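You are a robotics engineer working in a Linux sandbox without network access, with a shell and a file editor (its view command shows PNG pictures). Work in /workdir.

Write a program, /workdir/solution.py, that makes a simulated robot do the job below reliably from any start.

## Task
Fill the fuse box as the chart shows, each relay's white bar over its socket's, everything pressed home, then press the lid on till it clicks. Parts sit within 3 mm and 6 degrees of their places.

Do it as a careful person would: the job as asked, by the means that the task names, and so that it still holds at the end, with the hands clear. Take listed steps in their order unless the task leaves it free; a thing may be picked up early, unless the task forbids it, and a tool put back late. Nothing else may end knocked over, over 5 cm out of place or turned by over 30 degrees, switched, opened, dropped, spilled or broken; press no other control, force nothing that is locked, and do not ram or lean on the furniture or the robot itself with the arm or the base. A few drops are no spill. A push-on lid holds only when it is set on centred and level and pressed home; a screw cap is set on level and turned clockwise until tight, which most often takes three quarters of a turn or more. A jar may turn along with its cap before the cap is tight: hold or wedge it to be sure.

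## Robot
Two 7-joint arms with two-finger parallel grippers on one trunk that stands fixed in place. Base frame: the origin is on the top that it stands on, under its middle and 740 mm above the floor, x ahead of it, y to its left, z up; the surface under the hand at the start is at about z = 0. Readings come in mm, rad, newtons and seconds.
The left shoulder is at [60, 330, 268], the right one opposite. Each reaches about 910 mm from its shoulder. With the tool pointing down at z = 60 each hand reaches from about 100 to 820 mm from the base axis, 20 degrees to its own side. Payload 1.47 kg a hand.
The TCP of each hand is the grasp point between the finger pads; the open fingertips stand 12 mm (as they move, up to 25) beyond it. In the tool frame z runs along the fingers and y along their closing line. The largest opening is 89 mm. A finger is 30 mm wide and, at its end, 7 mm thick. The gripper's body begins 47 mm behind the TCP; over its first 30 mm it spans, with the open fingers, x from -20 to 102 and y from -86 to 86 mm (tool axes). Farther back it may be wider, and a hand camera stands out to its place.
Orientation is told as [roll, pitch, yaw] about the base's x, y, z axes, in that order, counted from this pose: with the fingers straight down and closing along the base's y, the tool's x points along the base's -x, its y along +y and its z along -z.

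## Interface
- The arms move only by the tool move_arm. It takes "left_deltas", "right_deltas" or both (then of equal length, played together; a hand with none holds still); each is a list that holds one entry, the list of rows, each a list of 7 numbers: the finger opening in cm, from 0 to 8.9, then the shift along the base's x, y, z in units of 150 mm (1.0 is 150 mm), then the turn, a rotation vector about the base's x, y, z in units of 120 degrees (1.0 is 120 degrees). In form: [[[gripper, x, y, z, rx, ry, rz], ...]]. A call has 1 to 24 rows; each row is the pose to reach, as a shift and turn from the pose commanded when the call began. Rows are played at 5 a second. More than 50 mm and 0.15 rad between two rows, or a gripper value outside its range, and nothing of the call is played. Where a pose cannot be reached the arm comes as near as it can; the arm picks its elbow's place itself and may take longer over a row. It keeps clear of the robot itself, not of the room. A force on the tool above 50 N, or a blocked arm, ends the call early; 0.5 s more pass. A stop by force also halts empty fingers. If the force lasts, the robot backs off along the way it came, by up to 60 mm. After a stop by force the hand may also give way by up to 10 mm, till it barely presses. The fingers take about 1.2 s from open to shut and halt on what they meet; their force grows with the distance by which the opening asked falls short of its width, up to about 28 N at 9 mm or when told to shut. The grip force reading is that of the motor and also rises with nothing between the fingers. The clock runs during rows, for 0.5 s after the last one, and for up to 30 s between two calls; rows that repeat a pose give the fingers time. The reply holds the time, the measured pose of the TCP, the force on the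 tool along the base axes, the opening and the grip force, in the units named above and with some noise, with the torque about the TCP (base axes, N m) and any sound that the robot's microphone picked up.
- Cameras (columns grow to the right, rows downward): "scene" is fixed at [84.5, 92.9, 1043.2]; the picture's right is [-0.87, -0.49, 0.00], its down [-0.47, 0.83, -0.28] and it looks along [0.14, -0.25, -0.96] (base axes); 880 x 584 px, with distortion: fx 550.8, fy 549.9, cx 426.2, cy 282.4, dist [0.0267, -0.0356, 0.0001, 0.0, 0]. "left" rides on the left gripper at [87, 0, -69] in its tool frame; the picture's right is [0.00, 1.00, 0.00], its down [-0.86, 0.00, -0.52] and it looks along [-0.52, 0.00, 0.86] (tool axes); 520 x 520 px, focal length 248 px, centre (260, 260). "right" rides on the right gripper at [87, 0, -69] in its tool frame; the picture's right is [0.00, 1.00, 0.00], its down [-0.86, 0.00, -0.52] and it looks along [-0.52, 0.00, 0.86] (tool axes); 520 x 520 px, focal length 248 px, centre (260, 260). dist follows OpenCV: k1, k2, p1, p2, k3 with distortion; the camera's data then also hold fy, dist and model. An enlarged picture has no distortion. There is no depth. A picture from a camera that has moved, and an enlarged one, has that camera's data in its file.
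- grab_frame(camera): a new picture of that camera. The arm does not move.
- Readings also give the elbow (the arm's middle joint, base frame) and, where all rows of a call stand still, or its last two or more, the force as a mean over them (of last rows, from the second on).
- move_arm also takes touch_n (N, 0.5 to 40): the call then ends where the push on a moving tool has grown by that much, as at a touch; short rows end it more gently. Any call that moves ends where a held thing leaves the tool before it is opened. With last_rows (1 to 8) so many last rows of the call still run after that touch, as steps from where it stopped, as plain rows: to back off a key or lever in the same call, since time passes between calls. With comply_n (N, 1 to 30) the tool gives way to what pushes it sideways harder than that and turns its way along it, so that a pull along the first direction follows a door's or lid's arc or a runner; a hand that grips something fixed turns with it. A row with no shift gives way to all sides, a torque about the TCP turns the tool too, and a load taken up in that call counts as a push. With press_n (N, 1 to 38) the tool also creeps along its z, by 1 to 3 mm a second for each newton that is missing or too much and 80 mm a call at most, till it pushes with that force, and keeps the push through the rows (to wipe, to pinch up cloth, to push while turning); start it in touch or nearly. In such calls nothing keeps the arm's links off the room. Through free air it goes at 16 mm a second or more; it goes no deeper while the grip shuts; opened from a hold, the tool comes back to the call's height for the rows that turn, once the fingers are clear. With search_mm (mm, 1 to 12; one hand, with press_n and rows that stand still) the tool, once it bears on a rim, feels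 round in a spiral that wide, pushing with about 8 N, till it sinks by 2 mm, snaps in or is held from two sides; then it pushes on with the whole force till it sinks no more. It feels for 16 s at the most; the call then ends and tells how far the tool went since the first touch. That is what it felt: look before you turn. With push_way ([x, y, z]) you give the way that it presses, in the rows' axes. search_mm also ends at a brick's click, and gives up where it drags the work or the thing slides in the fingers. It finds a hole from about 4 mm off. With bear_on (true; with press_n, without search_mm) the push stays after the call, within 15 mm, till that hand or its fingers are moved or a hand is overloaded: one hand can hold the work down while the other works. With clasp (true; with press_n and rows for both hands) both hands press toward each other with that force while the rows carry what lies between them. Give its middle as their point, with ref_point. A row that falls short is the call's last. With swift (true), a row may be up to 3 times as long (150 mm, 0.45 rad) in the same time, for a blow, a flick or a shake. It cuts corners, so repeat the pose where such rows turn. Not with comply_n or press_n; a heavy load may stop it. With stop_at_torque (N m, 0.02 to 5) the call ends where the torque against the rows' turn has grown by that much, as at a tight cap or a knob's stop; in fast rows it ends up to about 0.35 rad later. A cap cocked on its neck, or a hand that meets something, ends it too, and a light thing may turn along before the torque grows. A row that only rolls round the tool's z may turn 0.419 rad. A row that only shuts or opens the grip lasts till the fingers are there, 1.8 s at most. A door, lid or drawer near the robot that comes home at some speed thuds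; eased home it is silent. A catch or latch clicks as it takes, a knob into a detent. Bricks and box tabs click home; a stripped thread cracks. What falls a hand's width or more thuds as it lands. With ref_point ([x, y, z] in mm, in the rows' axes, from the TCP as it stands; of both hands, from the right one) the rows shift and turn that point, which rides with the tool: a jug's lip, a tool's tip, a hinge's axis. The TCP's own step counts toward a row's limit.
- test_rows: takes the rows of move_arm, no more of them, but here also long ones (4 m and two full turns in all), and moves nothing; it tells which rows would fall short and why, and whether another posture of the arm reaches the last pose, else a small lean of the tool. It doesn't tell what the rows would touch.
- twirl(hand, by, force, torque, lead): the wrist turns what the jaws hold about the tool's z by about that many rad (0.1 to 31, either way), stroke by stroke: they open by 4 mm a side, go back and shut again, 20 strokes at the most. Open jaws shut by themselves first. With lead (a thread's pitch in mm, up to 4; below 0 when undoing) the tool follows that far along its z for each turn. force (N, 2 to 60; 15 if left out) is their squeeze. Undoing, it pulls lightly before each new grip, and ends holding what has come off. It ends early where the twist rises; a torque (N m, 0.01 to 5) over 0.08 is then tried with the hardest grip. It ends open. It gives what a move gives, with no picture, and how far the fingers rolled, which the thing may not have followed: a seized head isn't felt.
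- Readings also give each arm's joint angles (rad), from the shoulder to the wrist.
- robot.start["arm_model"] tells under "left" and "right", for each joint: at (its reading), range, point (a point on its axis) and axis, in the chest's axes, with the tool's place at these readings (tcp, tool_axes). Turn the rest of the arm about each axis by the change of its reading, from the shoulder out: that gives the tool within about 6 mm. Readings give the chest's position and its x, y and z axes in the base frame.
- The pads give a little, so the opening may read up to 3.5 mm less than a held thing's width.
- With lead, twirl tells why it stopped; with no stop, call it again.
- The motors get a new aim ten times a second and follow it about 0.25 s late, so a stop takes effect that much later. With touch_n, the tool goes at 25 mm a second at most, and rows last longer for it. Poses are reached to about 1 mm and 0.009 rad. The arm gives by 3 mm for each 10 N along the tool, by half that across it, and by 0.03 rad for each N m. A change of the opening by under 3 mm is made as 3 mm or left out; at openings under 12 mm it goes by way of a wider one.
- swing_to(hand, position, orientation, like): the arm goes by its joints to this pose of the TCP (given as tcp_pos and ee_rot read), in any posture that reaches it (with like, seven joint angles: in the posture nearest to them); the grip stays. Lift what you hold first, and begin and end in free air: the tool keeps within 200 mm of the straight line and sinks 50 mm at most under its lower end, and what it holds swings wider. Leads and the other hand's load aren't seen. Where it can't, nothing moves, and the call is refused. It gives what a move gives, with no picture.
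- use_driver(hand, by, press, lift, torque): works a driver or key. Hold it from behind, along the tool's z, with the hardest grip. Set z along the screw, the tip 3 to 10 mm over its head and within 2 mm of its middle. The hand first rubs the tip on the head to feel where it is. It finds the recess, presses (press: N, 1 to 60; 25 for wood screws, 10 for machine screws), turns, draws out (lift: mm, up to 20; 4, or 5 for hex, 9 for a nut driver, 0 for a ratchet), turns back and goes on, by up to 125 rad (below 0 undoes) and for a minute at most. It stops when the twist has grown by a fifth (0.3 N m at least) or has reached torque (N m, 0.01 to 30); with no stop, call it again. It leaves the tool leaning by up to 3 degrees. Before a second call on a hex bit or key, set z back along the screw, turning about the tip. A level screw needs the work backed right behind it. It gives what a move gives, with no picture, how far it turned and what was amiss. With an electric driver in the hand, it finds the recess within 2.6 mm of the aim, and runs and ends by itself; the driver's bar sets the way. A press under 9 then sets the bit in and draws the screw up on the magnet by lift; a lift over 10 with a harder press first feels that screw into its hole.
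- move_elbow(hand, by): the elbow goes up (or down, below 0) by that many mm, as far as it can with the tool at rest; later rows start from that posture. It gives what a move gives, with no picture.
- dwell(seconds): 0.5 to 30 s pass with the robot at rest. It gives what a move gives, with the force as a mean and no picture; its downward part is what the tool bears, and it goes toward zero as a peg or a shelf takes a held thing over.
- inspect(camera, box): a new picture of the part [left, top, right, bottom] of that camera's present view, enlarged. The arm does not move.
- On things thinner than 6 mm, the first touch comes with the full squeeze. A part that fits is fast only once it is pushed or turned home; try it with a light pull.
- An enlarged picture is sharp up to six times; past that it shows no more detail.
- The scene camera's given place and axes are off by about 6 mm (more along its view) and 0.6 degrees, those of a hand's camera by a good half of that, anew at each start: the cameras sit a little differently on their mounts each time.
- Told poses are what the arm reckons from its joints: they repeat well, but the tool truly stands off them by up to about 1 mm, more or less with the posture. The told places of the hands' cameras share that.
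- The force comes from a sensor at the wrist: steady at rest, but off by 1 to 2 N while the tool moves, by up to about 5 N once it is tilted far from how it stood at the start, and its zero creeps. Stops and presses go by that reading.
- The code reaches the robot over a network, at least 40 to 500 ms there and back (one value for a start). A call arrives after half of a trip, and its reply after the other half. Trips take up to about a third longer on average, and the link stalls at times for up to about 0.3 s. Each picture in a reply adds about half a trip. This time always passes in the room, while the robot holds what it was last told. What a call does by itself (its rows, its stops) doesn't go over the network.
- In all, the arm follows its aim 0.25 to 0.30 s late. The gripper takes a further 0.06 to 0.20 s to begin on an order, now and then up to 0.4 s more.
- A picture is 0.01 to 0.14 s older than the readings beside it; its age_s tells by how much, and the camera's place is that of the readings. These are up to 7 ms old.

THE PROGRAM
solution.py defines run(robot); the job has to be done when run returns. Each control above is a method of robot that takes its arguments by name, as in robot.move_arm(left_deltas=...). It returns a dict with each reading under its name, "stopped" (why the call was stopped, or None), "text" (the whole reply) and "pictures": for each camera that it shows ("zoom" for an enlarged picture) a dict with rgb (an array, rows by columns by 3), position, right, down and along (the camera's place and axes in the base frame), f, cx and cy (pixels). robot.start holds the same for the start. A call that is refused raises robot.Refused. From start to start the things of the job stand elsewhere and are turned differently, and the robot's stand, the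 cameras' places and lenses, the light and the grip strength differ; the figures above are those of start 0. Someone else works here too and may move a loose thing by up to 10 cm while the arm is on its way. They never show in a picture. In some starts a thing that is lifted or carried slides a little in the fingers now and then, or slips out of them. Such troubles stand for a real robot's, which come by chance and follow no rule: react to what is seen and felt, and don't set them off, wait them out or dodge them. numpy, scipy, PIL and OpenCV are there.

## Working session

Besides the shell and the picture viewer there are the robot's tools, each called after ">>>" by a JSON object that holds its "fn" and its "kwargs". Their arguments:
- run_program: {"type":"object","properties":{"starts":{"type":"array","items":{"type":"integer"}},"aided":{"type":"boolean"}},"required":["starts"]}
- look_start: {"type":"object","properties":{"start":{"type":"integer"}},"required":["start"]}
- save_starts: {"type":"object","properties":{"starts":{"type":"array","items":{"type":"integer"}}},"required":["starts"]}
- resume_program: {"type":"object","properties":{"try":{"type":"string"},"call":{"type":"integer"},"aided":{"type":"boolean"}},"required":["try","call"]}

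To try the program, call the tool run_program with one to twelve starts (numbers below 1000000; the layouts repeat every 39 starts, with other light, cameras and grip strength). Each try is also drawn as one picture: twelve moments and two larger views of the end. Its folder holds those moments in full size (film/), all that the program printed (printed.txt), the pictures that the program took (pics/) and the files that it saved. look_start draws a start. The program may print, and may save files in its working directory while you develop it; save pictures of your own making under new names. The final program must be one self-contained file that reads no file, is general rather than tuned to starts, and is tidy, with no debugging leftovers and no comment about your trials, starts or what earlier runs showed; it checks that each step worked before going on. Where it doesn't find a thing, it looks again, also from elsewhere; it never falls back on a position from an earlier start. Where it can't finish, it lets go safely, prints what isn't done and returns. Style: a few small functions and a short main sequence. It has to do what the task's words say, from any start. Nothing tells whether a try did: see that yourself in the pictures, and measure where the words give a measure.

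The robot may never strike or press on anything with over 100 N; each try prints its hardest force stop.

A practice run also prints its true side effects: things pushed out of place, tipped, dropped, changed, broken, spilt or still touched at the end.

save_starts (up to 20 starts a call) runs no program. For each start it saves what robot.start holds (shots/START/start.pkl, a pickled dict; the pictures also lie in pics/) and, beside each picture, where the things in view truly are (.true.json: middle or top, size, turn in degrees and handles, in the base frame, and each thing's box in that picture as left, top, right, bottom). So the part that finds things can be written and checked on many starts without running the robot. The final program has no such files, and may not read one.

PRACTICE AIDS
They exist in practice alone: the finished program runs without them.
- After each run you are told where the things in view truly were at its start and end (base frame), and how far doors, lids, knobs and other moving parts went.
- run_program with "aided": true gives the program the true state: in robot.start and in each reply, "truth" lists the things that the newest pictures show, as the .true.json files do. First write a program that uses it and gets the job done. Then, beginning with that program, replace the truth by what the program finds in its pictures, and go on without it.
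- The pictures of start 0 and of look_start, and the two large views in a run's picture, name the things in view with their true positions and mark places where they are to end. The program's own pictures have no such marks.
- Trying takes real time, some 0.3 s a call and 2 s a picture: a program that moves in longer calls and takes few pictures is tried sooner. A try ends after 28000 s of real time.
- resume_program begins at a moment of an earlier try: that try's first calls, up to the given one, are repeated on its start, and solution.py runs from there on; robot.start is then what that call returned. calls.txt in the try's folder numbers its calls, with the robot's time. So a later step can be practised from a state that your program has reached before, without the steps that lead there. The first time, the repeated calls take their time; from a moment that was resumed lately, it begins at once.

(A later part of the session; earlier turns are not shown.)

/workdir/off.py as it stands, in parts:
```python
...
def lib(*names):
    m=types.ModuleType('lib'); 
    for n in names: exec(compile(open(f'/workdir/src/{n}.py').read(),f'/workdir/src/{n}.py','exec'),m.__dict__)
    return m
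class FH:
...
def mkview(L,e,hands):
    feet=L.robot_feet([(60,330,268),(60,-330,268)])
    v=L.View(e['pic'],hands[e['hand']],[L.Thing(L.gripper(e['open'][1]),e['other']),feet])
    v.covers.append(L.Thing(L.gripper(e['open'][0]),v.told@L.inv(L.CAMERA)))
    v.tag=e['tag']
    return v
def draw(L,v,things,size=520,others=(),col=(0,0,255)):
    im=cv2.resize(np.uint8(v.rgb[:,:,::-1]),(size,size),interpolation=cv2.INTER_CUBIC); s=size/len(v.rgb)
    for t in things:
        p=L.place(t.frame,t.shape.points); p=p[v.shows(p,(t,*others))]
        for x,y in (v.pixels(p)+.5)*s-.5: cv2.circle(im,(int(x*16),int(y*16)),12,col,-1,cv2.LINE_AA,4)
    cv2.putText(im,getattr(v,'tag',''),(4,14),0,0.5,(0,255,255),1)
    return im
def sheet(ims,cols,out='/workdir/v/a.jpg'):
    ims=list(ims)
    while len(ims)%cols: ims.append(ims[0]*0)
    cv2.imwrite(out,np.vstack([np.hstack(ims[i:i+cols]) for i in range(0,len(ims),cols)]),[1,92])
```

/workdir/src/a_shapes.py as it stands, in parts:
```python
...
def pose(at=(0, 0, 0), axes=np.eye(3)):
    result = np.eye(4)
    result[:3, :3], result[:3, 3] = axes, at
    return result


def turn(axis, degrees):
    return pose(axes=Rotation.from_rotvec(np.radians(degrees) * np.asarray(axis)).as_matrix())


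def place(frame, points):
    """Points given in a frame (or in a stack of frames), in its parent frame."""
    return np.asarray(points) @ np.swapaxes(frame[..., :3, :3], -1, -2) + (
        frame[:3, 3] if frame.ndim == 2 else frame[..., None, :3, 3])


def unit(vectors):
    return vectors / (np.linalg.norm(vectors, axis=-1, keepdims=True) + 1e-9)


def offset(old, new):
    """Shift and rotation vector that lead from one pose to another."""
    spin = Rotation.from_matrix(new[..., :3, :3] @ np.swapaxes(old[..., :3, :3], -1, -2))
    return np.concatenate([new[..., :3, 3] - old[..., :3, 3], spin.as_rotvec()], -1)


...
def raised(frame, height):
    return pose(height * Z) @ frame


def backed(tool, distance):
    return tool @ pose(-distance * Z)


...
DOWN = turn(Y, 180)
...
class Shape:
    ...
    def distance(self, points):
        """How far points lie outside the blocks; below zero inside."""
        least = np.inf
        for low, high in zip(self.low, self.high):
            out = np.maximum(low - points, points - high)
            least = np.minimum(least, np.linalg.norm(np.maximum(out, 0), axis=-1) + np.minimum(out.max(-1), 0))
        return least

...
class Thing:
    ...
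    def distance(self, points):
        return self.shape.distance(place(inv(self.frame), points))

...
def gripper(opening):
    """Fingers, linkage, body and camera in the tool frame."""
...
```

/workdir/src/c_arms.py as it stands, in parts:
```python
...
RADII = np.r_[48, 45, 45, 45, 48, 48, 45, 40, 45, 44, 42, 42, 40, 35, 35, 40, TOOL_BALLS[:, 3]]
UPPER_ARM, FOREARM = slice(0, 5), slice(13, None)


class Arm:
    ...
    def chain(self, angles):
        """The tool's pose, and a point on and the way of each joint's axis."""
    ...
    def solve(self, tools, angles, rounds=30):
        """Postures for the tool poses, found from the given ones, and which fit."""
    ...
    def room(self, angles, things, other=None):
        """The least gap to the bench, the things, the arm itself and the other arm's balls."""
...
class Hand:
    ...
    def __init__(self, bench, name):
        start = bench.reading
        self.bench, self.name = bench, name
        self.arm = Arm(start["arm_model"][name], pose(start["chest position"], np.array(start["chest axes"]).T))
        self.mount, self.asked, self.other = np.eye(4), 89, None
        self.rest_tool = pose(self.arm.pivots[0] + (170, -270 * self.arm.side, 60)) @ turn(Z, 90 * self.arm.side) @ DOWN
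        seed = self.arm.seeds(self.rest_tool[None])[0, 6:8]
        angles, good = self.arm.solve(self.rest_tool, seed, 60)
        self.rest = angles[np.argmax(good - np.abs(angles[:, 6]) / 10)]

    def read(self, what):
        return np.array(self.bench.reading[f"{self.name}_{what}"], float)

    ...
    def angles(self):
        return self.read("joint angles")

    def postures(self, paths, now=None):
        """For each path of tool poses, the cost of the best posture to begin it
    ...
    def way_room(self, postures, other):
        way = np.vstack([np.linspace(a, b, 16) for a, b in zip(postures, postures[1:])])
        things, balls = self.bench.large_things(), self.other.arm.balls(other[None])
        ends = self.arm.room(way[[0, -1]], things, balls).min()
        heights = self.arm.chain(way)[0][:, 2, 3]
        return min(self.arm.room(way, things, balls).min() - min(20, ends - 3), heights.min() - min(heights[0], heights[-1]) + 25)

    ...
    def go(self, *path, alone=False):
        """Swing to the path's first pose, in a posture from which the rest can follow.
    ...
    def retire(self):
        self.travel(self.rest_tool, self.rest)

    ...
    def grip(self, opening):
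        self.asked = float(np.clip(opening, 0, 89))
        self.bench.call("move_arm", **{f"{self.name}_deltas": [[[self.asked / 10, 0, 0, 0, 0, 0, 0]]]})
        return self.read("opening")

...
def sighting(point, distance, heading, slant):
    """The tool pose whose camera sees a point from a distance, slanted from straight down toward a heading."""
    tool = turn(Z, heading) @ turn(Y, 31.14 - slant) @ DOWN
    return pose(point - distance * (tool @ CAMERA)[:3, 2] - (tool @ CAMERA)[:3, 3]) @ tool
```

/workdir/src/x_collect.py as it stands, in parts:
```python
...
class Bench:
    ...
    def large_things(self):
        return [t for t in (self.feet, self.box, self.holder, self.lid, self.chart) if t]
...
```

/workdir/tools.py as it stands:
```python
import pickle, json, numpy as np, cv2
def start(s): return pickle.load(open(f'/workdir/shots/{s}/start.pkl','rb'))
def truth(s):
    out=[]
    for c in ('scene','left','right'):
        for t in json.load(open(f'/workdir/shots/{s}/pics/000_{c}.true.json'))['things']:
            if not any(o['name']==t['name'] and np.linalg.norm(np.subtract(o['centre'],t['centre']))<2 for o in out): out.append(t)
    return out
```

```bash
cd /workdir && cat runs/008_start4/calls.txt | head -24 | tr '\n' ';'; echo; cat > t5.py <<'EOF'
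from off import *
import tools
L=lib('a_shapes','b_sight','c_arms','x_collect')
class R: pass
for s in (0,3):
    r=R(); r.start=tools.start(s); b=L.Bench(r); left,right=b.hands
    h=right
    t=h.tool; t[2,3]=360; q=h.arm.solve(t[None],h.angles[None])[0][0]; b.reading=dict(b.reading); b.reading['right_joint angles']=q
    goal=L.sighting(np.array([350,-260,0]),480,0,15)
    c,g=h.postures([[goal]]); print(q,g,c)
    way=np.linspace(q,g[0],9); print(h.arm.chain(way)[0][:,:3,3].T, h.arm.room(way,b.large_things()))
    way=np.linspace(q,h.rest,9); print(h.arm.chain(way)[0][:,:3,3].T, h.arm.room(way,b.large_things()))
ims=[]
for s in (4,6):
    d=pickle.load(open(f'runs/008_start{s}/data.pkl','rb'))
    print([(e['tag'],e['hand'],np.round(e['q'][e['hand']=='right'],1)) for e in d['log'][:9]])
    H={n:FH(n) for n in ('left','right')}
    V=[mkview(L,e,H) for e in d['log']]
    ims+=[draw(L,V[1],[L.Thing(L.LID,d['things']['lid'])],600)]
sheet(ims,2)
EOF
python3 t5.py
```

```text
1 1.6 s move_arm;2 3.8 s swing_to;3 5.5 s swing_to;4 6.0 s grab_frame;5 6.5 s grab_frame;6 15.2 s swing_to;7 15.6 s grab_frame;8 20.3 s swing_to;9 28.0 s swing_to;10 28.4 s inspect;11 33.7 s swing_to;12 36.4 s swing_to;13 36.8 s inspect;14 42.9 s swing_to;15 43.3 s inspect;16 46.1 s swing_to;17 46.5 s inspect;18 51.9 s swing_to;19 54.6 s swing_to;20 55.0 s grab_frame;21 55.6 s inspect;22 56.2 s inspect;23 56.8 s inspect;24 57.4 s inspect;
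[-1.26  0.6   1.72  1.57 -0.59  1.65 -2.71] [[ 1.32 -0.8  -0.65  2.08 -0.25  1.93 -2.34]] [2.73]
[[ 549.7   524.79  491.68  456.33  416.72  373.99  335.44  307.97  289.65]
 [-329.7  -274.16 -245.85 -231.44 -225.54 -229.52 -242.79 -257.08 -260.  ]
 [ 360.    305.55  293.48  314.96  353.38  389.91  409.16  403.14  372.7 ]] [228.14 224.49 220.18 222.1  221.6  236.13 233.69 220.37 200.1 ]
[[ 549.7   529.64  500.64  463.35  419.47  371.48  322.2   274.32  230.  ]
 [-329.7  -365.55 -411.76 -461.05 -507.14 -545.54 -573.86 -591.71 -600.1 ]
 [ 360.    314.53  283.1   266.66  263.89  271.93  287.33  306.87  328.1 ]] [228.14 232.72 238.19 239.99 234.43 231.05 228.99 199.84 163.05]
[-1.1   0.99  1.97  1.53 -0.96  1.93 -2.48] [[ 1.32 -0.8  -0.65  2.08 -0.25  1.93 -2.34]] [2.94]
[[ 549.8   520.84  482.38  448.03  413.23  373.85  335.62  307.56  289.65]
 [-330.9  -241.34 -204.65 -195.79 -198.71 -210.92 -232.15 -253.58 -260.  ]
 [ 360.    291.92  263.95  278.15  320.3   367.43  397.8   399.26  372.7 ]] [215.86 211.86 205.95 208.04 215.74 226.26 227.97 218.76 200.1 ]
[[ 549.8   527.51  498.73  462.14  418.55  370.65  321.81  274.64  230.  ]
 [-330.9  -340.51 -374.04 -421.67 -472.8  -519.2  -556.38 -583.2  -600.1 ]
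 [ 360.    313.74  273.85  248.26  239.55  246.25  265.09  293.03  328.1 ]] [215.86 221.36 227.29 233.29 226.12 230.51 228.76 209.72 163.05]
[('over', 'left', array([ 1.3, -0.8, -0.6,  2.1, -0.2,  1.9, -2.4])), ('over', 'right', array([-1. , -0.8,  0.7,  2.1,  0.4,  2. ,  2.8])), ('chart', 'right', array([-0.8, -1.3,  0.6,  2.3,  0.7,  1.7,  2.8])), ('calib', 'left', array([ 2. ,  0.3, -0.8,  2. ,  0.2,  1. ,  2.6])), ('calib', 'right', array([ 0. , -1.2,  0.5,  2.9,  0.5,  1.4,  1.7])), ('calib', 'right', array([ 0.6, -1.1,  0.3,  3. ,  0.2,  1.3, -2.5])), ('calib', 'right', array([ 0.1, -1. ,  0.6,  2.8,  0.5,  1.2, -1.2])), ('survey', 'left', array([ 0.6, -0.6, -0.2,  2.2,  0. ,  1.8, -2.7])), ('zoom yellow blade fuse', 'left', array([ 0.6, -0.6, -0.2,  2.2,  0. ,  1.8, -2.7]))]
[('over', 'left', array([ 1.3, -0.8, -0.6,  2.1, -0.2,  1.9, -2.4])), ('over', 'right', array([ 1.1, -0.7, -0.5,  2.1, -0.2,  1.9, -2.5])), ('chart', 'right', array([ 1. , -0.9, -0.2,  2.4, -0.4,  1.5, -2.3])), ('calib', 'left', array([ 1.2,  0.6, -0. ,  1.3,  0. ,  1.2, -0.3])), ('calib', 'left', array([ 2. ,  0.6, -1. ,  1.7,  0.5,  1.2,  2.4])), ('calib', 'right', array([-0.3, -1. ,  0.5,  2.9,  0.4,  1.3,  1.4])), ('calib', 'right', array([ 0.7, -1.1, -0.2,  3. , -0.2,  1.2, -2.5])), ('calib', 'right', array([ 0.9, -0.8, -0.4,  2.8, -0.3,  1.1, -0.8])), ('survey', 'left', array([ 0.7, -0.5, -0.2,  2.2,  0.1,  1.8, -2.6]))]
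```

View /workdir/v/a.jpg

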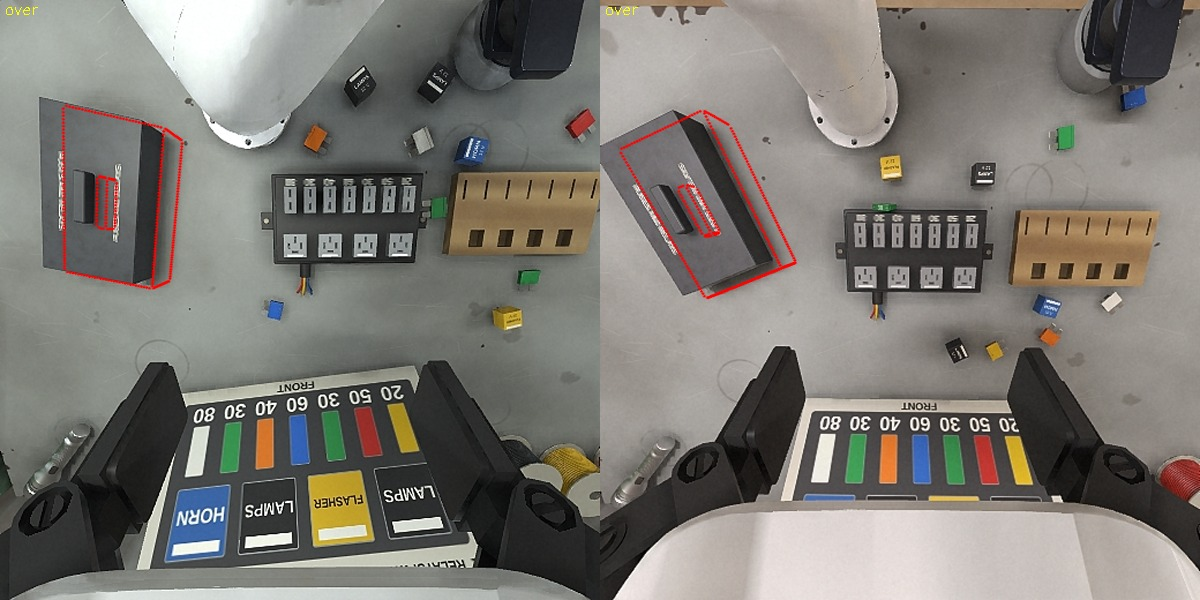

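```bash
cd /workdir && python3 - <<'EOF'
s=open('src/x_collect.py').read()
open('src/x_bench.py','w').write(s[:s.index('def run')])
open('src/x_collect.py','w').write(s[s.index('def run'):])
s=open('src/c_arms.py').read()
s=s.replace("heights.min() - min(heights[0], heights[-1]) + 25)","heights.min() - min(200, *heights[[0, -1]]) + 25)")
open('src/c_arms.py','w').write(s)
EOF
cat > src/x_probe.py <<'EOF'
def run(robot):
    np.set_printoptions(precision=1,suppress=True,linewidth=170)
    b=Bench(robot); left,right=b.hands; out=[]
    right.retire()
    def test(h,tools,tag,op=42):
        rows=[]
        for t in tools:
            st=offset(h.tool,t); rows.append([op/10,*(st[:3]/150),*np.degrees(st[3:]/120)])
        try: txt=robot.test_rows(**{h.name+'_deltas':[[list(map(float,r)) for r in rows]]})['text']
        except robot.Refused as e: txt='REF '+str(e)
        out.append(dict(tag=tag,hand=h.name,tools=tools,q=(left.angles,right.angles),text=txt,op=op))
        return txt
    c=np.array([221,-190,35.])
    left.go(pose((330,-50,220))@DOWN)
    for hd in (90,0,-90):
        t=sighting(c,240,hd,31); print(hd,test(left,[t],'calib')[:400])
    for yaw0 in (0,90,180,-90):
        left.go(pose((230,100,200))@turn(Z,yaw0)@DOWN)
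        for ang in (0,45,80,-45):
            for r in (75,90,105,125):
                p=r*np.array([np.cos(np.radians(ang)),np.sin(np.radians(ang)),0])
                for lean in (0,25):
                    R=turn(np.cross(Z,unit(p)),lean)@turn(Z,yaw0)@DOWN
                    t=backed(pose(p+2*Z)@R,24-8*(lean>0)*-1)
                    test(left,[raised(pose(unit(p)*100)@t,100),pose(unit(p)*20)@raised(t,40),t],('post',yaw0,ang,r,lean))
        for ang in (0,-45,-90,60):
            for r in (90,110,130,160):
                u=np.array([np.cos(np.radians(ang)),np.sin(np.radians(ang)),0])
                t=pose(np.array([60,330,26])+r*u)@turn(Z,yaw0)@DOWN
                test(left,[raised(pose(u*100)@t,100),raised(t,40),t],('own',yaw0,ang,r,0))
        for ang in (0,45,80):
            for r in (90,110,130,160,190):
                u=np.array([np.cos(np.radians(ang)),np.sin(np.radians(ang)),0])
                t=pose(np.array([60,-330,26])+r*u)@turn(Z,yaw0)@DOWN
                test(left,[pose((300,-100,150))@turn(Z,yaw0)@DOWN,raised(pose(u*60)@t,60),t],('other',yaw0,ang,r,0))
    pickle.dump(out,open('probe.pkl','wb'))
EOF
cat src/a_shapes.py src/b_sight.py src/c_arms.py src/x_bench.py src/x_probe.py > solution.py
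```

```text
(no output)
```

>>> {"fn": "run_program", "kwargs": {"starts": [4], "aided": true}}

```text
start 4: the program ran to its end; ended at 118 s after 261 calls; force stops 0; side effects: none; picture: runs/009_start4/film.png
truly, at the start (base frame, mm): yellow blade fuse middle [34.0, 218.0, 4.0], turned -22.0 degrees; red blade fuse middle [97.0, 144.0, 4.0], turned -134.0 degrees; green blade fuse middle [206.0, -55.0, 5.0], turned 161.0 degrees; blue blade fuse middle [364.0, -305.0, 4.0], turned 77.0 degrees; orange blade fuse middle [113.0, -230.0, 4.0], turned -118.0 degrees; green blade fuse middle [318.0, 111.0, 4.0], turned -176.0 degrees; white blade fuse middle [116.0, -88.0, 4.0], turned 118.0 degrees; lamp relay middle [51.0, -80.0, 19.0], turned -122.0 degrees; flasher relay middle [374.0, 74.0, 19.0], turned -76.0 degrees; lamp relay middle [54.0, -178.0, 19.0], turned 128.0 degrees; horn relay middle [132.0, -21.0, 19.0], turned 168.0 degrees; fuse box lid middle [192.0, -536.0, 39.0], turned -12.0 degrees; fuse chart middle [590.0, -255.0, 133.0], turned -83.0 degrees; insulating tape middle [660.0, -550.0, 10.0], turned -90.0 degrees; torch middle [650.0, -710.0, 22.0], turned -40.0 degrees; black wire spool middle [665.0, 140.0, 35.0], turned 90.0 degrees
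truly, at the end (base frame, mm): yellow blade fuse middle [34.0, 218.0, 4.0], turned -22.0 degrees; red blade fuse middle [97.0, 144.0, 4.0], turned -134.0 degrees; green blade fuse middle [206.0, -55.0, 5.0], turned 161.0 degrees; blue blade fuse middle [364.0, -305.0, 4.0], turned 77.0 degrees; orange blade fuse middle [113.0, -230.0, 4.0], turned -118.0 degrees; green blade fuse middle [318.0, 111.0, 4.0], turned -176.0 degrees; white blade fuse middle [116.0, -88.0, 4.0], turned 118.0 degrees; lamp relay middle [51.0, -80.0, 19.0], turned -122.0 degrees; flasher relay middle [374.0, 74.0, 19.0], turned -76.0 degrees; lamp relay middle [54.0, -178.0, 19.0], turned 128.0 degrees; horn relay middle [132.0, -21.0, 19.0], turned 168.0 degrees; fuse box lid middle [192.0, -536.0, 39.0], turned -12.0 degrees
90 every row is in reach
0 every row is in reach
-90 every row is in reach
```

```bash
cd /workdir && cat > t6.py <<'EOF'
from off import *
import tools,collections,re
L=lib('a_shapes','b_sight','c_arms','x_bench')
class R: pass
r=R(); r.start=tools.start(4); b=L.Bench(r); left,right=b.hands
P=pickle.load(open('runs/009_start4/probe.pkl','rb'))
txt=collections.Counter(re.sub(r'-?[\d.]+','#',p['text']) for p in P)
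for k,v in txt.most_common(8): print(v,k[:420])
G=L.gripper(42)
rows=collections.defaultdict(list)
for p in P[3:]:
    t=p['tools'][-1]; q=p['q'][0]
    for tt in p['tools']: q,ok=left.arm.solve(tt[None],q[None],40); q=q[0]
    g=b.feet.distance(L.place(t,G.points)).min()
    room=left.arm.room(q[None],[b.feet],right.arm.balls(right.rest[None]))[0]
    balls=left.arm.balls(q[None]); link=(b.feet.distance(balls[0,6:21])-L.RADII[6:21]).min()
    good='in reach' in p['text'] and 'short' not in p['text']
    rows[p['tag'][0]].append((g,link,good,bool(ok[0]),p['tag'][1:]))
for k,v in rows.items():
    v.sort(key=lambda e:min(e[0],e[1]))
    print(k,' '.join(f"{g:.0f}/{l:.0f}{'+' if good else '-'}{'' if ok else '?'}" for g,l,good,ok,_ in v))
EOF
python3 t6.py
```

```text
75 every row is in reach
22 left hand would fall short: row #, # (row #: the arm would meet the other arm; short by # mm and # rad; no clear posture reaches the last pose from here)
20 left hand would fall short: row # (row #: the arm would meet the robot's body; short by # mm and # rad; no clear posture reaches the last pose from here; it does with the tool turned by [#, #, #] rad about the base axes)
19 left hand would fall short: row # (row #: the arm would meet the robot's body; short by # mm and # rad; no clear posture reaches the last pose from here)
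17 left hand would fall short: row # (row #: the arm would meet the other arm; short by # mm and # rad; no clear posture reaches the last pose from here; it does with the tool turned by [#, #, #] rad about the base axes)
14 left hand would fall short: row #, # (row #: the arm would meet the robot's body; short by # mm and # rad; no clear posture reaches the last pose from here)
12 left hand would fall short: row #, #, # (row #: the arm would meet the robot's body; short by # mm and # rad; no clear posture reaches the last pose from here)
12 left hand would fall short: row #, #, # (row #: the arm would meet the robot's body; short by # mm and # rad; another posture of the arm reaches the last pose)
post -29/4- -29/4- -28/3- -28/3-? 36/-26-? 32/-24-? 32/-20-? 22/-19-? -16/8- -14/19- -14/19- 36/-14-? 36/-14-? 5/-13-? -13/14- -13/22- -13/14- -13/29- -13/43- -13/-1- -13/-1- -13/-0- -13/-4-? -13/9- -13/9-? -9/37+ -9/15- -9/34- -9/2-? -9/16- -9/-1- -9/-1- -9/16-? -8/11- -8/11- -8/11- -8/11- -8/51+ -8/55-? -8/45- -8/45- -7/-0- -7/15- -7/8+ -7/14+ -7/22+ -7/-0- -7/15- -7/14- -7/18+ -7/18+ -7/18+ -7/18+ -6/23+ -6/23+ -6/30+ -6/30+ -3/58- -3/58- -3/23+ -3/10+? -1/39- -1/45- -1/37- -1/45- 24/1-? 1/29- 1/33- 1/33- 2/53-? 2/48-? 3/48- 3/40- 3/39- 3/48- 6/37+ 7/27-? 7/65+ 7/30+ 7/30+ 7/30+ 7/30+ 8/35+ 8/35+ 9/72+ 9/72+ 10/29+ 10/58+ 11/35+ 11/22+? 12/58+ 12/27+ 14/79+ 14/34- 14/33- 15/16-? 15/43- 30/17-? 17/21-? 17/27-? 17/51+ 18/29+ 18/61+ 18/61+ 18/30+ 53/20-? 24/22+ 45/22+? 26/22+? 31/22+ 43/22+? 22/98+ 33/22- 24/71+ 26/71+ 44/27+? 28/65+ 28/90+ 28/90+ 31/74+ 33/74+ 34/34- 41/79+ 43/90+ 44/90+ 45/92+ 53/92+ 60/98+
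own -26/-13-? -26/-13-? -26/0-? -26/-0-? -23/26-? -23/26-? -18/-4-? -18/-4-? -18/-4-? -18/-4-? 23/-18-? 16/-15-? -13/-2-? -13/-2-? -12/-3-? -12/-4-? -12/-4-? -12/-4-? -12/-4-? -11/44-? -9/-4-? -7/-4-? -6/-2-? -4/8-? -4/8-? -4/8-? -4/8-? 3/-2-? 9/-2-? 0/22-? 0/66-? 2/9-? 2/9-? 2/9-? 2/9-? 3/36-? 4/51-? 25/6-? 7/13-? 7/13-? 16/9-? 16/9-? 16/63-? 22/64-? 22/23-? 22/23-? 22/23-? 22/23-? 23/30-? 25/23-? 46/23-? 46/27-? 27/65-? 27/30-? 52/41-? 52/43-? 52/43-? 52/45-? 46/66-? 46/67-? 53/65-? 53/64-? 55/64-? 57/65-?
other -27/1- -27/20- -26/2- -26/22- -23/42- -20/40- -19/-9- -19/-9- -18/-8- -18/-8- -13/2- -12/-7- -12/-7- -12/-7- -12/-7- -12/1- -5/12- -5/12- -4/11- -4/11- -2/70- 0/72- 2/13- 2/13- 2/13- 2/13- 5/20- 7/22- 14/31- 14/31- 15/32- 15/32- 16/43+? 22/33- 22/33- 22/33- 22/33- 25/30- 27/42- 27/60+ 29/38+ 30/102+ 43/61+ 43/61+ 45/62- 45/62- 49/60+ 49/53+ 52/63- 52/63- 52/63- 52/63- 57/72- 74/93+ 74/93+ 75/92+ 75/92+ 82/93+ 82/93+ 87/94+
```

```bash
cd /workdir && cat >> t6.py <<'EOF'
print()
def sh(p):
    t=p['text']
    if 'short' not in t: return '+'
    m=re.search(r'short: row ([\d, ]+) \(row \d: (.*?); short by (\d+)',t)
    why=m.group(2); w='B' if 'body' in why else 'O' if 'other' in why else 'S' if 'itself' in why else 'L' if 'limit' in why or 'joint' in why else why[:12]
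    return w+m.group(1)[0]+':'+m.group(3)+('*' if 'another posture' in t else '')
T=collections.defaultdict(list)
for p in P[3:]: T[p['tag'][:3]+(p['tag'][4],)].append(sh(p))
for k in sorted(T): print(k,' '.join(T[k]))
print(set(re.search(r'\(row \d: (.*?);',p['text']).group(1) for p in P if 'short' in p['text']))
EOF
python3 t6.py | tail -62 | paste - - | cut -c1-170
```

```text
	('other', -90, 0, 0) O2:66 O2:44 O2:17 O3:58 +
('other', -90, 45, 0) O2:41 O2:20 O3:82 O3:21 +	('other', -90, 80, 0) O2:67 O2:36 O3:70 + +
('other', 0, 0, 0) O2:68 O2:45 O3:85 O3:42 +	('other', 0, 45, 0) O2:41 O2:20 O3:82 O3:23 +
('other', 0, 80, 0) O2:68 O2:40 O3:72 + +	('other', 90, 0, 0) O2:76 O2:54 O3:85 O3:32 +
('other', 90, 45, 0) O2:41 O2:19 O3:82 O3:19 +	('other', 90, 80, 0) O2:67 O2:34 O3:66 B3:13 +
('other', 180, 0, 0) O2:70 O2:50 O3:85 O3:32 +	('other', 180, 45, 0) O2:41 O2:19 O3:82 O3:20 +
('other', 180, 80, 0) O2:67 O2:36 O3:69 + +	('own', -90, -90, 0) B2:101 B2:83 B2:68 B2:45
('own', -90, -45, 0) L2:70 L2:55 L2:39 L2:11*	('own', -90, 0, 0) B2:77 B2:58 B2:35 L3:41
('own', -90, 60, 0) B1:214 B1:222 B1:227* L3:41*	('own', 0, -90, 0) B2:70 L2:48 L2:27 L3:38*
('own', 0, -45, 0) L2:59 L2:43 L2:26* L3:38*	('own', 0, 0, 0) B2:102 B2:79 B2:55 B2:26
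('own', 0, 60, 0) B1:249 B1:258 B1:263 B1:285*	('own', 90, -90, 0) L2:62 L2:46 L2:29* L3:41*
('own', 90, -45, 0) L2:62 L2:46 L2:29* L3:41*	('own', 90, 0, 0) B2:77 B2:58 B2:35 L3:41
('own', 90, 60, 0) B1:214 B1:222 B1:229 L3:41*	('own', 180, -90, 0) B2:72 B2:50 L2:29 L3:41*
('own', 180, -45, 0) L2:61 L2:45 L2:28* L3:41*	('own', 180, 0, 0) L2:61 L2:45 L2:28* L3:41*
('own', 180, 60, 0) L2:61 L2:45 L2:28 L3:41*	('post', -90, -45, 0) B3:41 B3:11 + +
('post', -90, -45, 25) B3:13 + + +	('post', -90, 0, 0) B2:4 B3:36 B3:18 +
('post', -90, 0, 25) B3:13 B3:6 + +	('post', -90, 45, 0) B3:39 B3:10 + +
('post', -90, 45, 25) B3:11 + B2:8* B2:6*	('post', -90, 80, 0) B1:35 B1:57* B1:71* B1:94*
('post', -90, 80, 25) B1:89* B1:96* B1:103* B1:109	('post', 0, -45, 0) B3:39 B3:10 + +
('post', 0, -45, 25) B3:11 + + +	('post', 0, 0, 0) B2:20 B2:5 B3:29 +
('post', 0, 0, 25) + + + +	('post', 0, 45, 0) B3:39 B3:10 + +
('post', 0, 45, 25) B3:11 + + +	('post', 0, 80, 0) B3:43 B1:28 B1:54 B1:71*
('post', 0, 80, 25) B1:85 B1:89 B1:98* B1:104	('post', 90, -45, 0) B3:41 B3:13 + +
('post', 90, -45, 25) B3:13 + + +	('post', 90, 0, 0) B3:47 B3:36 B3:18 +
('post', 90, 0, 25) B3:13 B3:4 + +	('post', 90, 45, 0) B3:41 B3:8 + +
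('post', 90, 45, 25) B3:11 + + +	('post', 90, 80, 0) B2:16 B3:46 B3:28 B1:42
('post', 90, 80, 25) B1:88* B1:90* B1:100 B1:101	('post', 180, -45, 0) B3:41 B3:10 + +
('post', 180, -45, 25) B3:13 + + +	('post', 180, 0, 0) + + + +
('post', 180, 0, 25) + + + +	('post', 180, 45, 0) B3:41 B3:10 + +
('post', 180, 45, 25) B3:13 + + +	('post', 180, 80, 0) B3:43 B1:33 B1:55 B1:73*
('post', 180, 80, 25) B1:86 B1:90 B1:101 B1:101	{'the arm would meet the other arm', 'joint 4 at its end (1 is at the shoulder)', 'joint 2, 4 at its end (1 is at the shou
```

```bash
cd /workdir && cat > t7.py <<'EOF'
from off import *
import tools,collections,re
L=lib('a_shapes','b_sight','c_arms','x_bench')
class R: pass
r=R(); r.start=tools.start(4); b=L.Bench(r); left,right=b.hands
P=pickle.load(open('runs/009_start4/probe.pkl','rb'))
ob=right.arm.balls(right.rest[None])
res=collections.defaultdict(list)
for p in P[3:]:
    m=re.search(r'short: row ([\d, ]+) \(row (\d): (.*?); short by (\d+)',p['text'])
    if not m or m.group(2)=='1' or 'joint' in m.group(3): continue
    k=int(m.group(2))-1; t=p['tools'][k].copy(); d=p['tools'][k-1][:3,3]-t[:3,3]; t[:3,3]+=L.unit(d)*float(m.group(4))
    q=p['q'][0]
    for tt in p['tools'][:k]+[t]: q,ok=left.arm.solve(tt[None],q[None],40); q=q[0]
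    B=left.arm.balls(q[None])[0]
    g=np.linalg.norm(B[:,None]-ob[0][None],axis=2)-L.RADII[:,None]-L.RADII; i,j=np.unravel_index(g.argmin(),g.shape)
    f=b.feet.distance(B[6:])-L.RADII[6:]
    s=np.linalg.norm(B[13:,None]-B[None,:5],axis=2)-L.RADII[13:,None]-L.RADII[:5]
    res[p['tag'][0],m.group(3)[-9:]].append(f"{g.min():.0f}({i},{j})" if 'other' in m.group(3) else f"{f.min():.0f}({f.argmin()+6})"+(f"/{s.min():.0f}" if p['tag'][0]=='own' else ''))
for k,v in res.items(): print(k,' '.join(v))
D=[]
for s in range(39):
    for t in tools.truth(s):
        if 'blade' in t['name'] or 'relay' in t['name']:
            c=np.array(t['centre'][:2]); D.append((np.linalg.norm(c),np.linalg.norm(c-(60,330)),np.linalg.norm(c-(60,-330)),s,t['name'][-4:],*c.round()))
for k in range(3): print([(round(d[k]),d[3],d[4][0],int(d[5]),int(d[6])) for d in sorted(D,key=lambda d:d[k])[:14]], [sum(d[k]<x for d in D) for x in (100,120,140,160,200)],len(D))
EOF
python3 t7.py
```

```text
('post', "ot's body") -27(24) -24(24) -20(24) -15(27) 2(27) -22(22) -1(27) -15(26) 2(26) -22(21) -18(26) -7(26) -19(26) 4(26) -9(26) 9(24) 21(28) -18(24) -24(24) -24(24) -20(24) 12(21) 22(28) 1(23) -14(26) 3(26) -22(21) -1(26) -14(27) 3(27) -22(22) -18(27) -7(27) -19(27) 4(27) -9(27) 10(22) 21(29) -2(23) 41(14) 45(14) 9(22) 22(29) -11(24)
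('own', "ot's body") 19(24)/36 26(24)/44 32(24)/51 42(24)/64 63(26)/46 68(26)/64 76(26)/64 82(21)/64 65(27)/50 70(22)/49 68(27)/64 77(27)/64 82(20)/64 17(24)/35 24(24)/45 31(24)/47 39(24)/46
('other', 'other arm') 17(17,2) 23(18,1) 23(15,2) 25(15,2) -6(16,3) -5(16,3) -3(16,3) 4(16,2) -1(16,3) 4(16,3) 16(16,3) 21(17,2) 21(19,1) 23(15,2) 20(17,1) -6(16,3) -6(16,3) -3(16,3) 2(16,2) -2(16,3) 3(16,3) 14(16,3) 18(17,2) 26(19,1) 18(15,2) 16(15,2) -6(16,3) -6(16,3) -3(16,3) 2(16,2) -2(16,3) 4(16,3) 15(16,3) 14(20,1) 17(20,1) 26(20,1) 35(15,2) -6(16,3) -5(16,3) -3(16,3) 3(16,2) -2(16,3) 4(16,3) 15(16,3)
('other', "ot's body") 7(24)
[(81, 6, 'f', 51, 63), (84, 32, 'f', 83, -11), (85, 35, 'f', 75, -41), (86, 10, 'f', 58, -63), (86, 36, 'e', 65, 57), (87, 9, 'f', 55, 67), (91, 38, 'f', 91, -7), (94, 1, 'f', 85, -39), (95, 4, 'e', 51, -80), (97, 0, 'e', 85, 47), (100, 27, 'e', 41, -91), (103, 19, 'f', 93, -45), (104, 13, 'e', 65, -81), (104, 24, 'e', 84, 62)] [np.int64(11), np.int64(28), np.int64(48), np.int64(71), np.int64(122)] 419
[(98, 33, 'f', 103, 418), (98, 8, 'e', 133, 264), (98, 15, 'f', 116, 249), (102, 19, 'e', 135, 261), (115, 31, 'f', 2, 231), (115, 4, 'f', 34, 218), (118, 28, 'f', 30, 444), (121, 30, 'e', 90, 213), (121, 31, 'f', 126, 228), (122, 17, 'e', 154, 252), (123, 24, 'f', 104, 215), (127, 33, 'f', 152, 242), (128, 33, 'f', 143, 427), (128, 2, 'f', 113, 213)] [np.int64(3), np.int64(7), np.int64(18), np.int64(22), np.int64(48)] 419
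[(108, 6, 'e', 153, -276), (109, 32, 'f', 156, -278), (109, 0, 'f', 169, -321), (113, 16, 'f', 154, -267), (113, 4, 'f', 113, -230), (120, 9, 'f', 154, -256), (120, 27, 'f', 118, -225), (125, 0, 'f', 177, -285), (130, 35, 'e', 149, -235), (132, 22, 'e', 183, -281), (134, 21, 'f', 193, -315), (134, 0, 'f', 63, -196), (135, 10, 'e', 125, -212), (138, 34, 'f', 124, -208)] [np.int64(0), np.int64(7), np.int64(14), np.int64(25), np.int64(41)] 419
```

```bash
cd /workdir && cat > t8.py <<'EOF'
from off import *
import tools
L=lib('a_shapes','b_sight','c_arms','x_bench')
class R: pass
r=R(); r.start=tools.start(4); b=L.Bench(r); left,right=b.hands
for seed in ([1.57,-.7,-1.57,1.9,-.7,1.6,-1.5],[1.57,-.5,-2.1,1.7,-.5,1.4,-1.5],[1.57,-.3,-2.4,1.6,-.2,1.4,-1.5],[1.57,0,-2.4,1.6,0,1.6,-1.5],[1.2,-.5,-1.9,1.7,-.5,1.5,-1.5]):
  for h in b.hands:
    q=np.array([seed]); T,p,a=h.arm.chain(q); B=h.arm.balls(q)[0]
    print(h.name,h.arm.side,seed,'tool',T[0,:3,3].round(),T[0,:3,2],T[0,:3,0],'elbow',p[0,3].round(),'off',B[1].round())
EOF
python3 t8.py
```

```text
left -1.0 [1.57, -0.7, -1.57, 1.9, -0.7, 1.6, -1.5] tool [465. 487. 206.] [-0.27  0.03 -0.96] [-0.14 -0.99  0.01] elbow [112. 519. 492.] off [-20. 330. 268.]
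right 1.0 [1.57, -0.7, -1.57, 1.9, -0.7, 1.6, -1.5] tool [ 465. -487.  206.] [-0.27 -0.03 -0.96] [-0.14  0.99  0.01] elbow [ 113. -519.  492.] off [ -20. -330.  268.]
left -1.0 [1.57, -0.5, -2.1, 1.7, -0.5, 1.4, -1.5] tool [428. 685. 200.] [-0.19 -0.04 -0.98] [ 0.45 -0.89 -0.05] elbow [105. 494. 512.] off [-20. 330. 268.]
right 1.0 [1.57, -0.5, -2.1, 1.7, -0.5, 1.4, -1.5] tool [ 429. -685.  200.] [-0.19  0.04 -0.98] [ 0.45  0.89 -0.05] elbow [ 105. -494.  512.] off [ -20. -330.  268.]
left -1.0 [1.57, -0.3, -2.4, 1.6, -0.2, 1.4, -1.5] tool [368. 756. 274.] [-0.05 -0.06 -1.  ] [ 0.77 -0.64  0.  ] elbow [ 95. 454. 537.] off [-20. 330. 268.]
right 1.0 [1.57, -0.3, -2.4, 1.6, -0.2, 1.4, -1.5] tool [ 369. -756.  274.] [-0.05  0.06 -1.  ] [0.77 0.64 0.  ] elbow [  96. -454.  536.] off [ -20. -330.  268.]
left -1.0 [1.57, 0, -2.4, 1.6, 0, 1.6, -1.5] tool [369. 669. 378.] [-0.04 -0.04 -1.  ] [ 0.78 -0.62 -0.  ] elbow [ 95. 369. 561.] off [-20. 330. 268.]
right 1.0 [1.57, 0, -2.4, 1.6, 0, 1.6, -1.5] tool [ 370. -668.  378.] [-0.04  0.04 -1.  ] [ 0.78  0.62 -0.  ] elbow [  96. -369.  561.] off [ -20. -330.  268.]
left -1.0 [1.2, -0.5, -1.9, 1.7, -0.5, 1.5, -1.5] tool [336. 736. 235.] [-0.17 -0.1  -0.98] [ 0.62 -0.78 -0.02] elbow [ 50. 493. 517.] off [-15. 301. 268.]
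right 1.0 [1.2, -0.5, -1.9, 1.7, -0.5, 1.5, -1.5] tool [ 337. -736.  235.] [-0.17  0.1  -0.98] [ 0.62  0.79 -0.02] elbow [  50. -493.  517.] off [ -14. -301.  268.]
```

```bash
cd /workdir && python3 - <<'EOF'
s=open('src/c_arms.py').read()
a=s.index('        self.rest_tool = pose('); b=s.index('    def read(')
s=s[:a]+'''        self.rest, self.rest_tool = REST, self.arm.chain(REST[None])[0][0]

'''+s[b:]
s=s.replace('''UPPER_ARM, FOREARM = slice(0, 5), slice(13, None)
''','''UPPER_ARM, FOREARM = slice(0, 5), slice(13, None)
REST = np.array([1.57, -0.3, -2.2, 1.5, -0.25, 1.45, -2.0])
''')
open('src/c_arms.py','w').write(s)
EOF
cat > src/x_probe.py <<'EOF'
def run(robot):
    np.set_printoptions(precision=1,suppress=True,linewidth=170)
    b=Bench(robot); left,right=b.hands; out=[]
    print(right.rest_tool[:3,3], right.rest_tool[:3,2])
    right.retire()
    def test(h,tools,tag):
        rows=[]
        for t in tools:
            st=offset(h.tool,t); rows.append([h.asked/10,*(st[:3]/150),*np.degrees(st[3:]/120)])
        try: txt=robot.test_rows(**{h.name+'_deltas':[[list(map(float,r)) for r in rows]]})['text']
        except robot.Refused as e: txt='REF '+str(e)
        out.append(dict(tag=tag,hand=h.name,tools=tools,q=(left.angles,right.angles),text=txt,op=h.asked))
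    for op in (89,42):
      left.grip(op)
      for name,c,angs,r0,r1 in (('other',(60,-330),(0,45,100),230,70),('own',(60,330),(45,0,-45,-100),260,70),('post',(0,0),(-60,0,60),200,55)):
        for ang in angs:
            u=turn(Z,ang)[:3,0]
            for yaw in (0,90,180) if op==42 else (90,):
                for lean in ((0,15,30) if op==42 and yaw!=90 else (0,)):
                    R=turn(np.cross(Z,u),lean)@turn(Z,ang+yaw)@DOWN
                    T=[backed(pose(np.r_[c,5]+r*u)@R,24) for r in (r0,r1)]
                    try: left.go(raised(T[0],110),alone=True)
                    except Setback as e: print(name,ang,yaw,lean,str(e)[:28]); continue
                    test(left,T,(name,op,ang,yaw,lean,r1))
    pickle.dump(out,open('probe.pkl','wb'))
EOF
cat src/a_shapes.py src/b_sight.py src/c_arms.py src/x_bench.py src/x_probe.py > solution.py
```

```text
(no output)
```

>>> {"fn": "run_program", "kwargs": {"starts": [5], "aided": true}}

```text
start 5: the program ran to its end; ended at 224 s after 134 calls; force stops 0; side effects: none; picture: runs/010_start5/film.png
truly, at the start (base frame, mm): yellow blade fuse middle [148.0, -28.0, 4.0], turned -131.0 degrees; red blade fuse middle [484.0, 179.0, 4.0], turned -159.0 degrees; green blade fuse middle [97.0, 137.0, 4.0], turned 164.0 degrees; blue blade fuse middle [419.0, -117.0, 4.0], turned 104.0 degrees; orange blade fuse middle [366.0, 195.0, 4.0], turned 169.0 degrees; green blade fuse middle [424.0, 314.0, 4.0], turned -175.0 degrees; white blade fuse middle [126.0, 199.0, 4.0], turned -9.0 degrees; lamp relay middle [415.0, 133.0, 19.0], turned -60.0 degrees; flasher relay middle [293.0, 87.0, 19.0], turned 65.0 degrees; lamp relay middle [100.0, 75.0, 19.0], turned -16.0 degrees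; horn relay middle [256.0, 391.0, 19.0], turned 69.0 degrees; fuse box lid middle [295.0, -279.0, 39.0], turned 7.0 degrees; fuse chart middle [594.0, -139.0, 133.0], turned -88.0 degrees; black wire spool middle [715.0, 290.0, 35.0], turned 90.0 degrees; yellow wire spool middle [735.0, 400.0, 35.0], turned 90.0 degrees
truly, at the end (base frame, mm): yellow blade fuse middle [148.0, -28.0, 4.0], turned -131.0 degrees; red blade fuse middle [484.0, 179.0, 4.0], turned -159.0 degrees; green blade fuse middle [97.0, 137.0, 4.0], turned 164.0 degrees; blue blade fuse middle [419.0, -117.0, 4.0], turned 104.0 degrees; orange blade fuse middle [366.0, 195.0, 4.0], turned 169.0 degrees; green blade fuse middle [424.0, 314.0, 4.0], turned -175.0 degrees; white blade fuse middle [126.0, 199.0, 4.0], turned -9.0 degrees; lamp relay middle [415.0, 133.0, 19.0], turned -60.0 degrees; flasher relay middle [293.0, 87.0, 19.0], turned 65.0 degrees; lamp relay middle [100.0, 75.0, 19.0], turned -16.0 degrees; fuse box lid middle [295.0, -279.0, 39.0], turned 7.0 degrees; torch middle [700.0, -560.0, 22.0], turned -40.0 degrees
[ 437.9 -713.4  331.7] [ 0. -0. -1.]
own -100 90 0 swing_to refused: it found n
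other 0 0 15 the left arm has no posture 
other 0 0 30 the left arm has no posture 
other 0 180 15 the left arm has no posture 
other 0 180 30 the left arm has no posture 
other 100 0 15 the left arm has no posture 
other 100 0 30 the left arm has no posture 
other 100 180 0 the left arm has no posture 
other 100 180 15 the left arm has no posture 
other 100 180 30 the left arm has no posture 
own -100 0 15 the left arm has no posture 
own -100 0 30 the left arm has no posture 
own -100 90 0 the left arm has no clear wa
own -100 180 0 the left arm has no posture 
own -100 180 15 the left arm has no posture 
own -100 180 30 the left arm has no posture 
post -60 0 30 swing_to refused: it found n
post -60 180 30 swing_to refused: it found n
post 60 0 30 swing_to refused: it found n
post 60 180 0 swing_to refused: it found n
```

```bash
cd /workdir && cat > t7.py <<'EOF'
from off import *
import tools,collections,re
L=lib('a_shapes','b_sight','c_arms','x_bench')
class R: pass
r=R(); r.start=tools.start(5); b=L.Bench(r); left,right=b.hands
P=pickle.load(open(sorted(glob.glob('runs/*/probe.pkl'))[-1],'rb'))
ob=right.arm.balls(right.rest[None]); out=[]
for p in P:
    m=re.search(r'short: row ([\d, ]+) \(row (\d): (.*?); short by (\d+)',p['text'])
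    if not m: out.append(f"{p['tag'][:-1]} ok"); continue
    if m.group(2)=='1': out.append(f"{p['tag'][:-1]} row1 {m.group(3)[-12:]}"); continue
    k=1; t=p['tools'][k].copy(); d=p['tools'][k-1][:3,3]-t[:3,3]; t[:3,3]+=L.unit(d)*float(m.group(4))
    q=p['q'][0]
    for tt in p['tools'][:k]+[t]: q,ok=left.arm.solve(tt[None],q[None],40); q=q[0]
    B=left.arm.balls(q[None])[0]
    g=np.linalg.norm(B[:,None]-ob[0][None],axis=2)-L.RADII[:,None]-L.RADII; i,j=np.unravel_index(g.argmin(),g.shape)
    f=b.feet.distance(B[6:])-L.RADII[6:]
    s=np.linalg.norm(B[13:,None]-B[None,:5],axis=2)-L.RADII[13:,None]-L.RADII[:5]
    gp=b.feet.distance(L.place(t,L.gripper(p['op']).points)).min()
    out.append(f"{p['tag'][:-1]} r={p['tag'][-1]+int(m.group(4))} {m.group(3)[-9:] if 'joint' not in m.group(3) else m.group(3)[:10]} o{min(g.min(),99):.0f} f{f.min():.0f}({f.argmin()+6}) s{min(99,s.min()):.0f} g{gp:.0f}".replace("'",""))
for i in range(0,len(out),2): print('%-72s%s'%(out[i],''.join(out[i+1:i+2])))
EOF
python3 t7.py
```

```text
(other, 89, 0, 90, 0) r=168 ots body o78 f59(26) s99 g34                (other, 89, 45, 90, 0) r=162 ots body o74 f52(26) s99 g26
('other', 89, 100, 90, 0) row1 robot's body                             (own, 89, 45, 90, 0) r=183 ots body o99 f64(15) s64 g47
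(own, 89, 0, 90, 0) r=183 ots body o99 f65(15) s64 g49                  (own, 89, -45, 90, 0) r=183 ots body o99 f64(15) s64 g47
(post, 89, -60, 90, 0) r=118 ots body o99 f5(15) s99 g-11               (post, 89, 0, 90, 0) r=118 ots body o99 f-3(21) s99 g-8
(post, 89, 60, 90, 0) r=173 joint 1 at o99 f32(14) s94 g38              (other, 42, 0, 0, 0) r=181 ots body o89 f17(24) s99 g21
(other, 42, 0, 90, 0) r=155 ots body o67 f46(26) s99 g40                (other, 42, 0, 180, 0) r=129 other arm o41 f17(23) s99 g26
(other, 42, 45, 0, 0) r=176 ots body o88 f11(24) s99 g15                (other, 42, 45, 0, 15) r=144 ots body o87 f10(24) s99 g9
(other, 42, 45, 0, 30) r=106 ots body o75 f7(24) s99 g4                 (other, 42, 45, 90, 0) r=150 ots body o62 f40(26) s99 g34
(other, 42, 45, 180, 0) r=122 ots body o34 f9(23) s99 g18               (other, 42, 45, 180, 15) r=94 ots body o72 f15(23) s99 g18
(other, 42, 45, 180, 30) r=79 ots body o98 f25(28) s99 g10              (other, 42, 100, 0, 0) r=176 ots body o88 f11(24) s99 g15
(other, 42, 100, 90, 0) r=143 ots body o55 f33(26) s99 g27              (own, 42, 45, 0, 0) r=211 ots body o99 f33(14) s-2 g50
(own, 42, 45, 0, 15) r=195 ots body o99 f61(24) s43 g60                 (own, 42, 45, 0, 30) r=128 ots body o99 f29(24) s44 g26
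(own, 42, 45, 90, 0) r=189 ots body o99 f39(14) s26 g73                 (own, 42, 45, 180, 0) r=189 ots body o99 f28(14) s-1 g85
(own, 42, 45, 180, 15) r=110 ots body o99 f38(14) s2 g34                (own, 42, 45, 180, 30) r=82 ots body o99 f28(28) s17 g13
(own, 42, 0, 0, 0) r=211 ots body o99 f34(14) s-5 g51                   (own, 42, 0, 0, 15) r=177 ots body o99 f44(24) s32 g44
(own, 42, 0, 0, 30) r=128 ots body o99 f30(24) s37 g27                  (own, 42, 0, 90, 0) r=183 ots body o99 f39(14) s20 g69
(own, 42, 0, 180, 0) r=191 ots body o99 f29(14) s-3 g88                 (own, 42, 0, 180, 15) r=110 ots body o99 f38(14) s0 g34
(own, 42, 0, 180, 30) r=82 ots body o99 f29(28) s20 g9                  (own, 42, -45, 0, 0) r=209 ots body o99 f30(14) s-5 g48
(own, 42, -45, 0, 15) r=177 ots body o99 f43(24) s31 g42                (own, 42, -45, 0, 30) r=128 ots body o99 f29(24) s39 g26
(own, 42, -45, 90, 0) r=187 ots body o99 f38(14) s22 g71                (own, 42, -45, 180, 0) r=193 ots body o99 f25(14) s-9 g89
(own, 42, -45, 180, 15) r=110 ots body o99 f38(14) s2 g34               (own, 42, -45, 180, 30) r=80 ots body o99 f26(28) s12 g11
(own, 42, -100, 0, 0) r=213 ots body o99 f26(23) s-4 g30                (post, 42, -60, 0, 0) r=131 ots body o99 f-23(24) s99 g-8
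(post, 42, -60, 0, 15) r=91 ots body o98 f-18(24) s99 g-8               (post, 42, -60, 90, 0) r=105 ots body o99 f-0(26) s99 g-7
(post, 42, -60, 180, 0) r=75 ots body o99 f-13(23) s99 g-5              (post, 42, -60, 180, 15) r=60 ots body o99 f-2(22) s99 g0
(post, 42, 0, 0, 0) r=124 ots body o99 f-25(24) s99 g-10                (post, 42, 0, 0, 15) r=85 ots body o99 f-22(24) s99 g-13
('post', 42, 0, 0, 30) ok                                               (post, 42, 0, 90, 0) r=105 ots body o99 f-16(21) s88 g-8
(post, 42, 0, 180, 0) r=72 ots body o99 f-23(21) s99 g-5                (post, 42, 0, 180, 15) r=58 ots body o99 f-11(21) s99 g0
('post', 42, 0, 180, 30) ok                                             ('post', 42, 60, 0, 0) row1 he shoulder)
(post, 42, 60, 0, 15) r=91 ots body o99 f-18(24) s97 g-8                (post, 42, 60, 90, 0) r=105 ots body o99 f-15(14) s99 g-7
(post, 42, 60, 180, 15) r=59 ots body o99 f-3(21) s99 g-0               ('post', 42, 60, 180, 30) row1 he shoulder)
```

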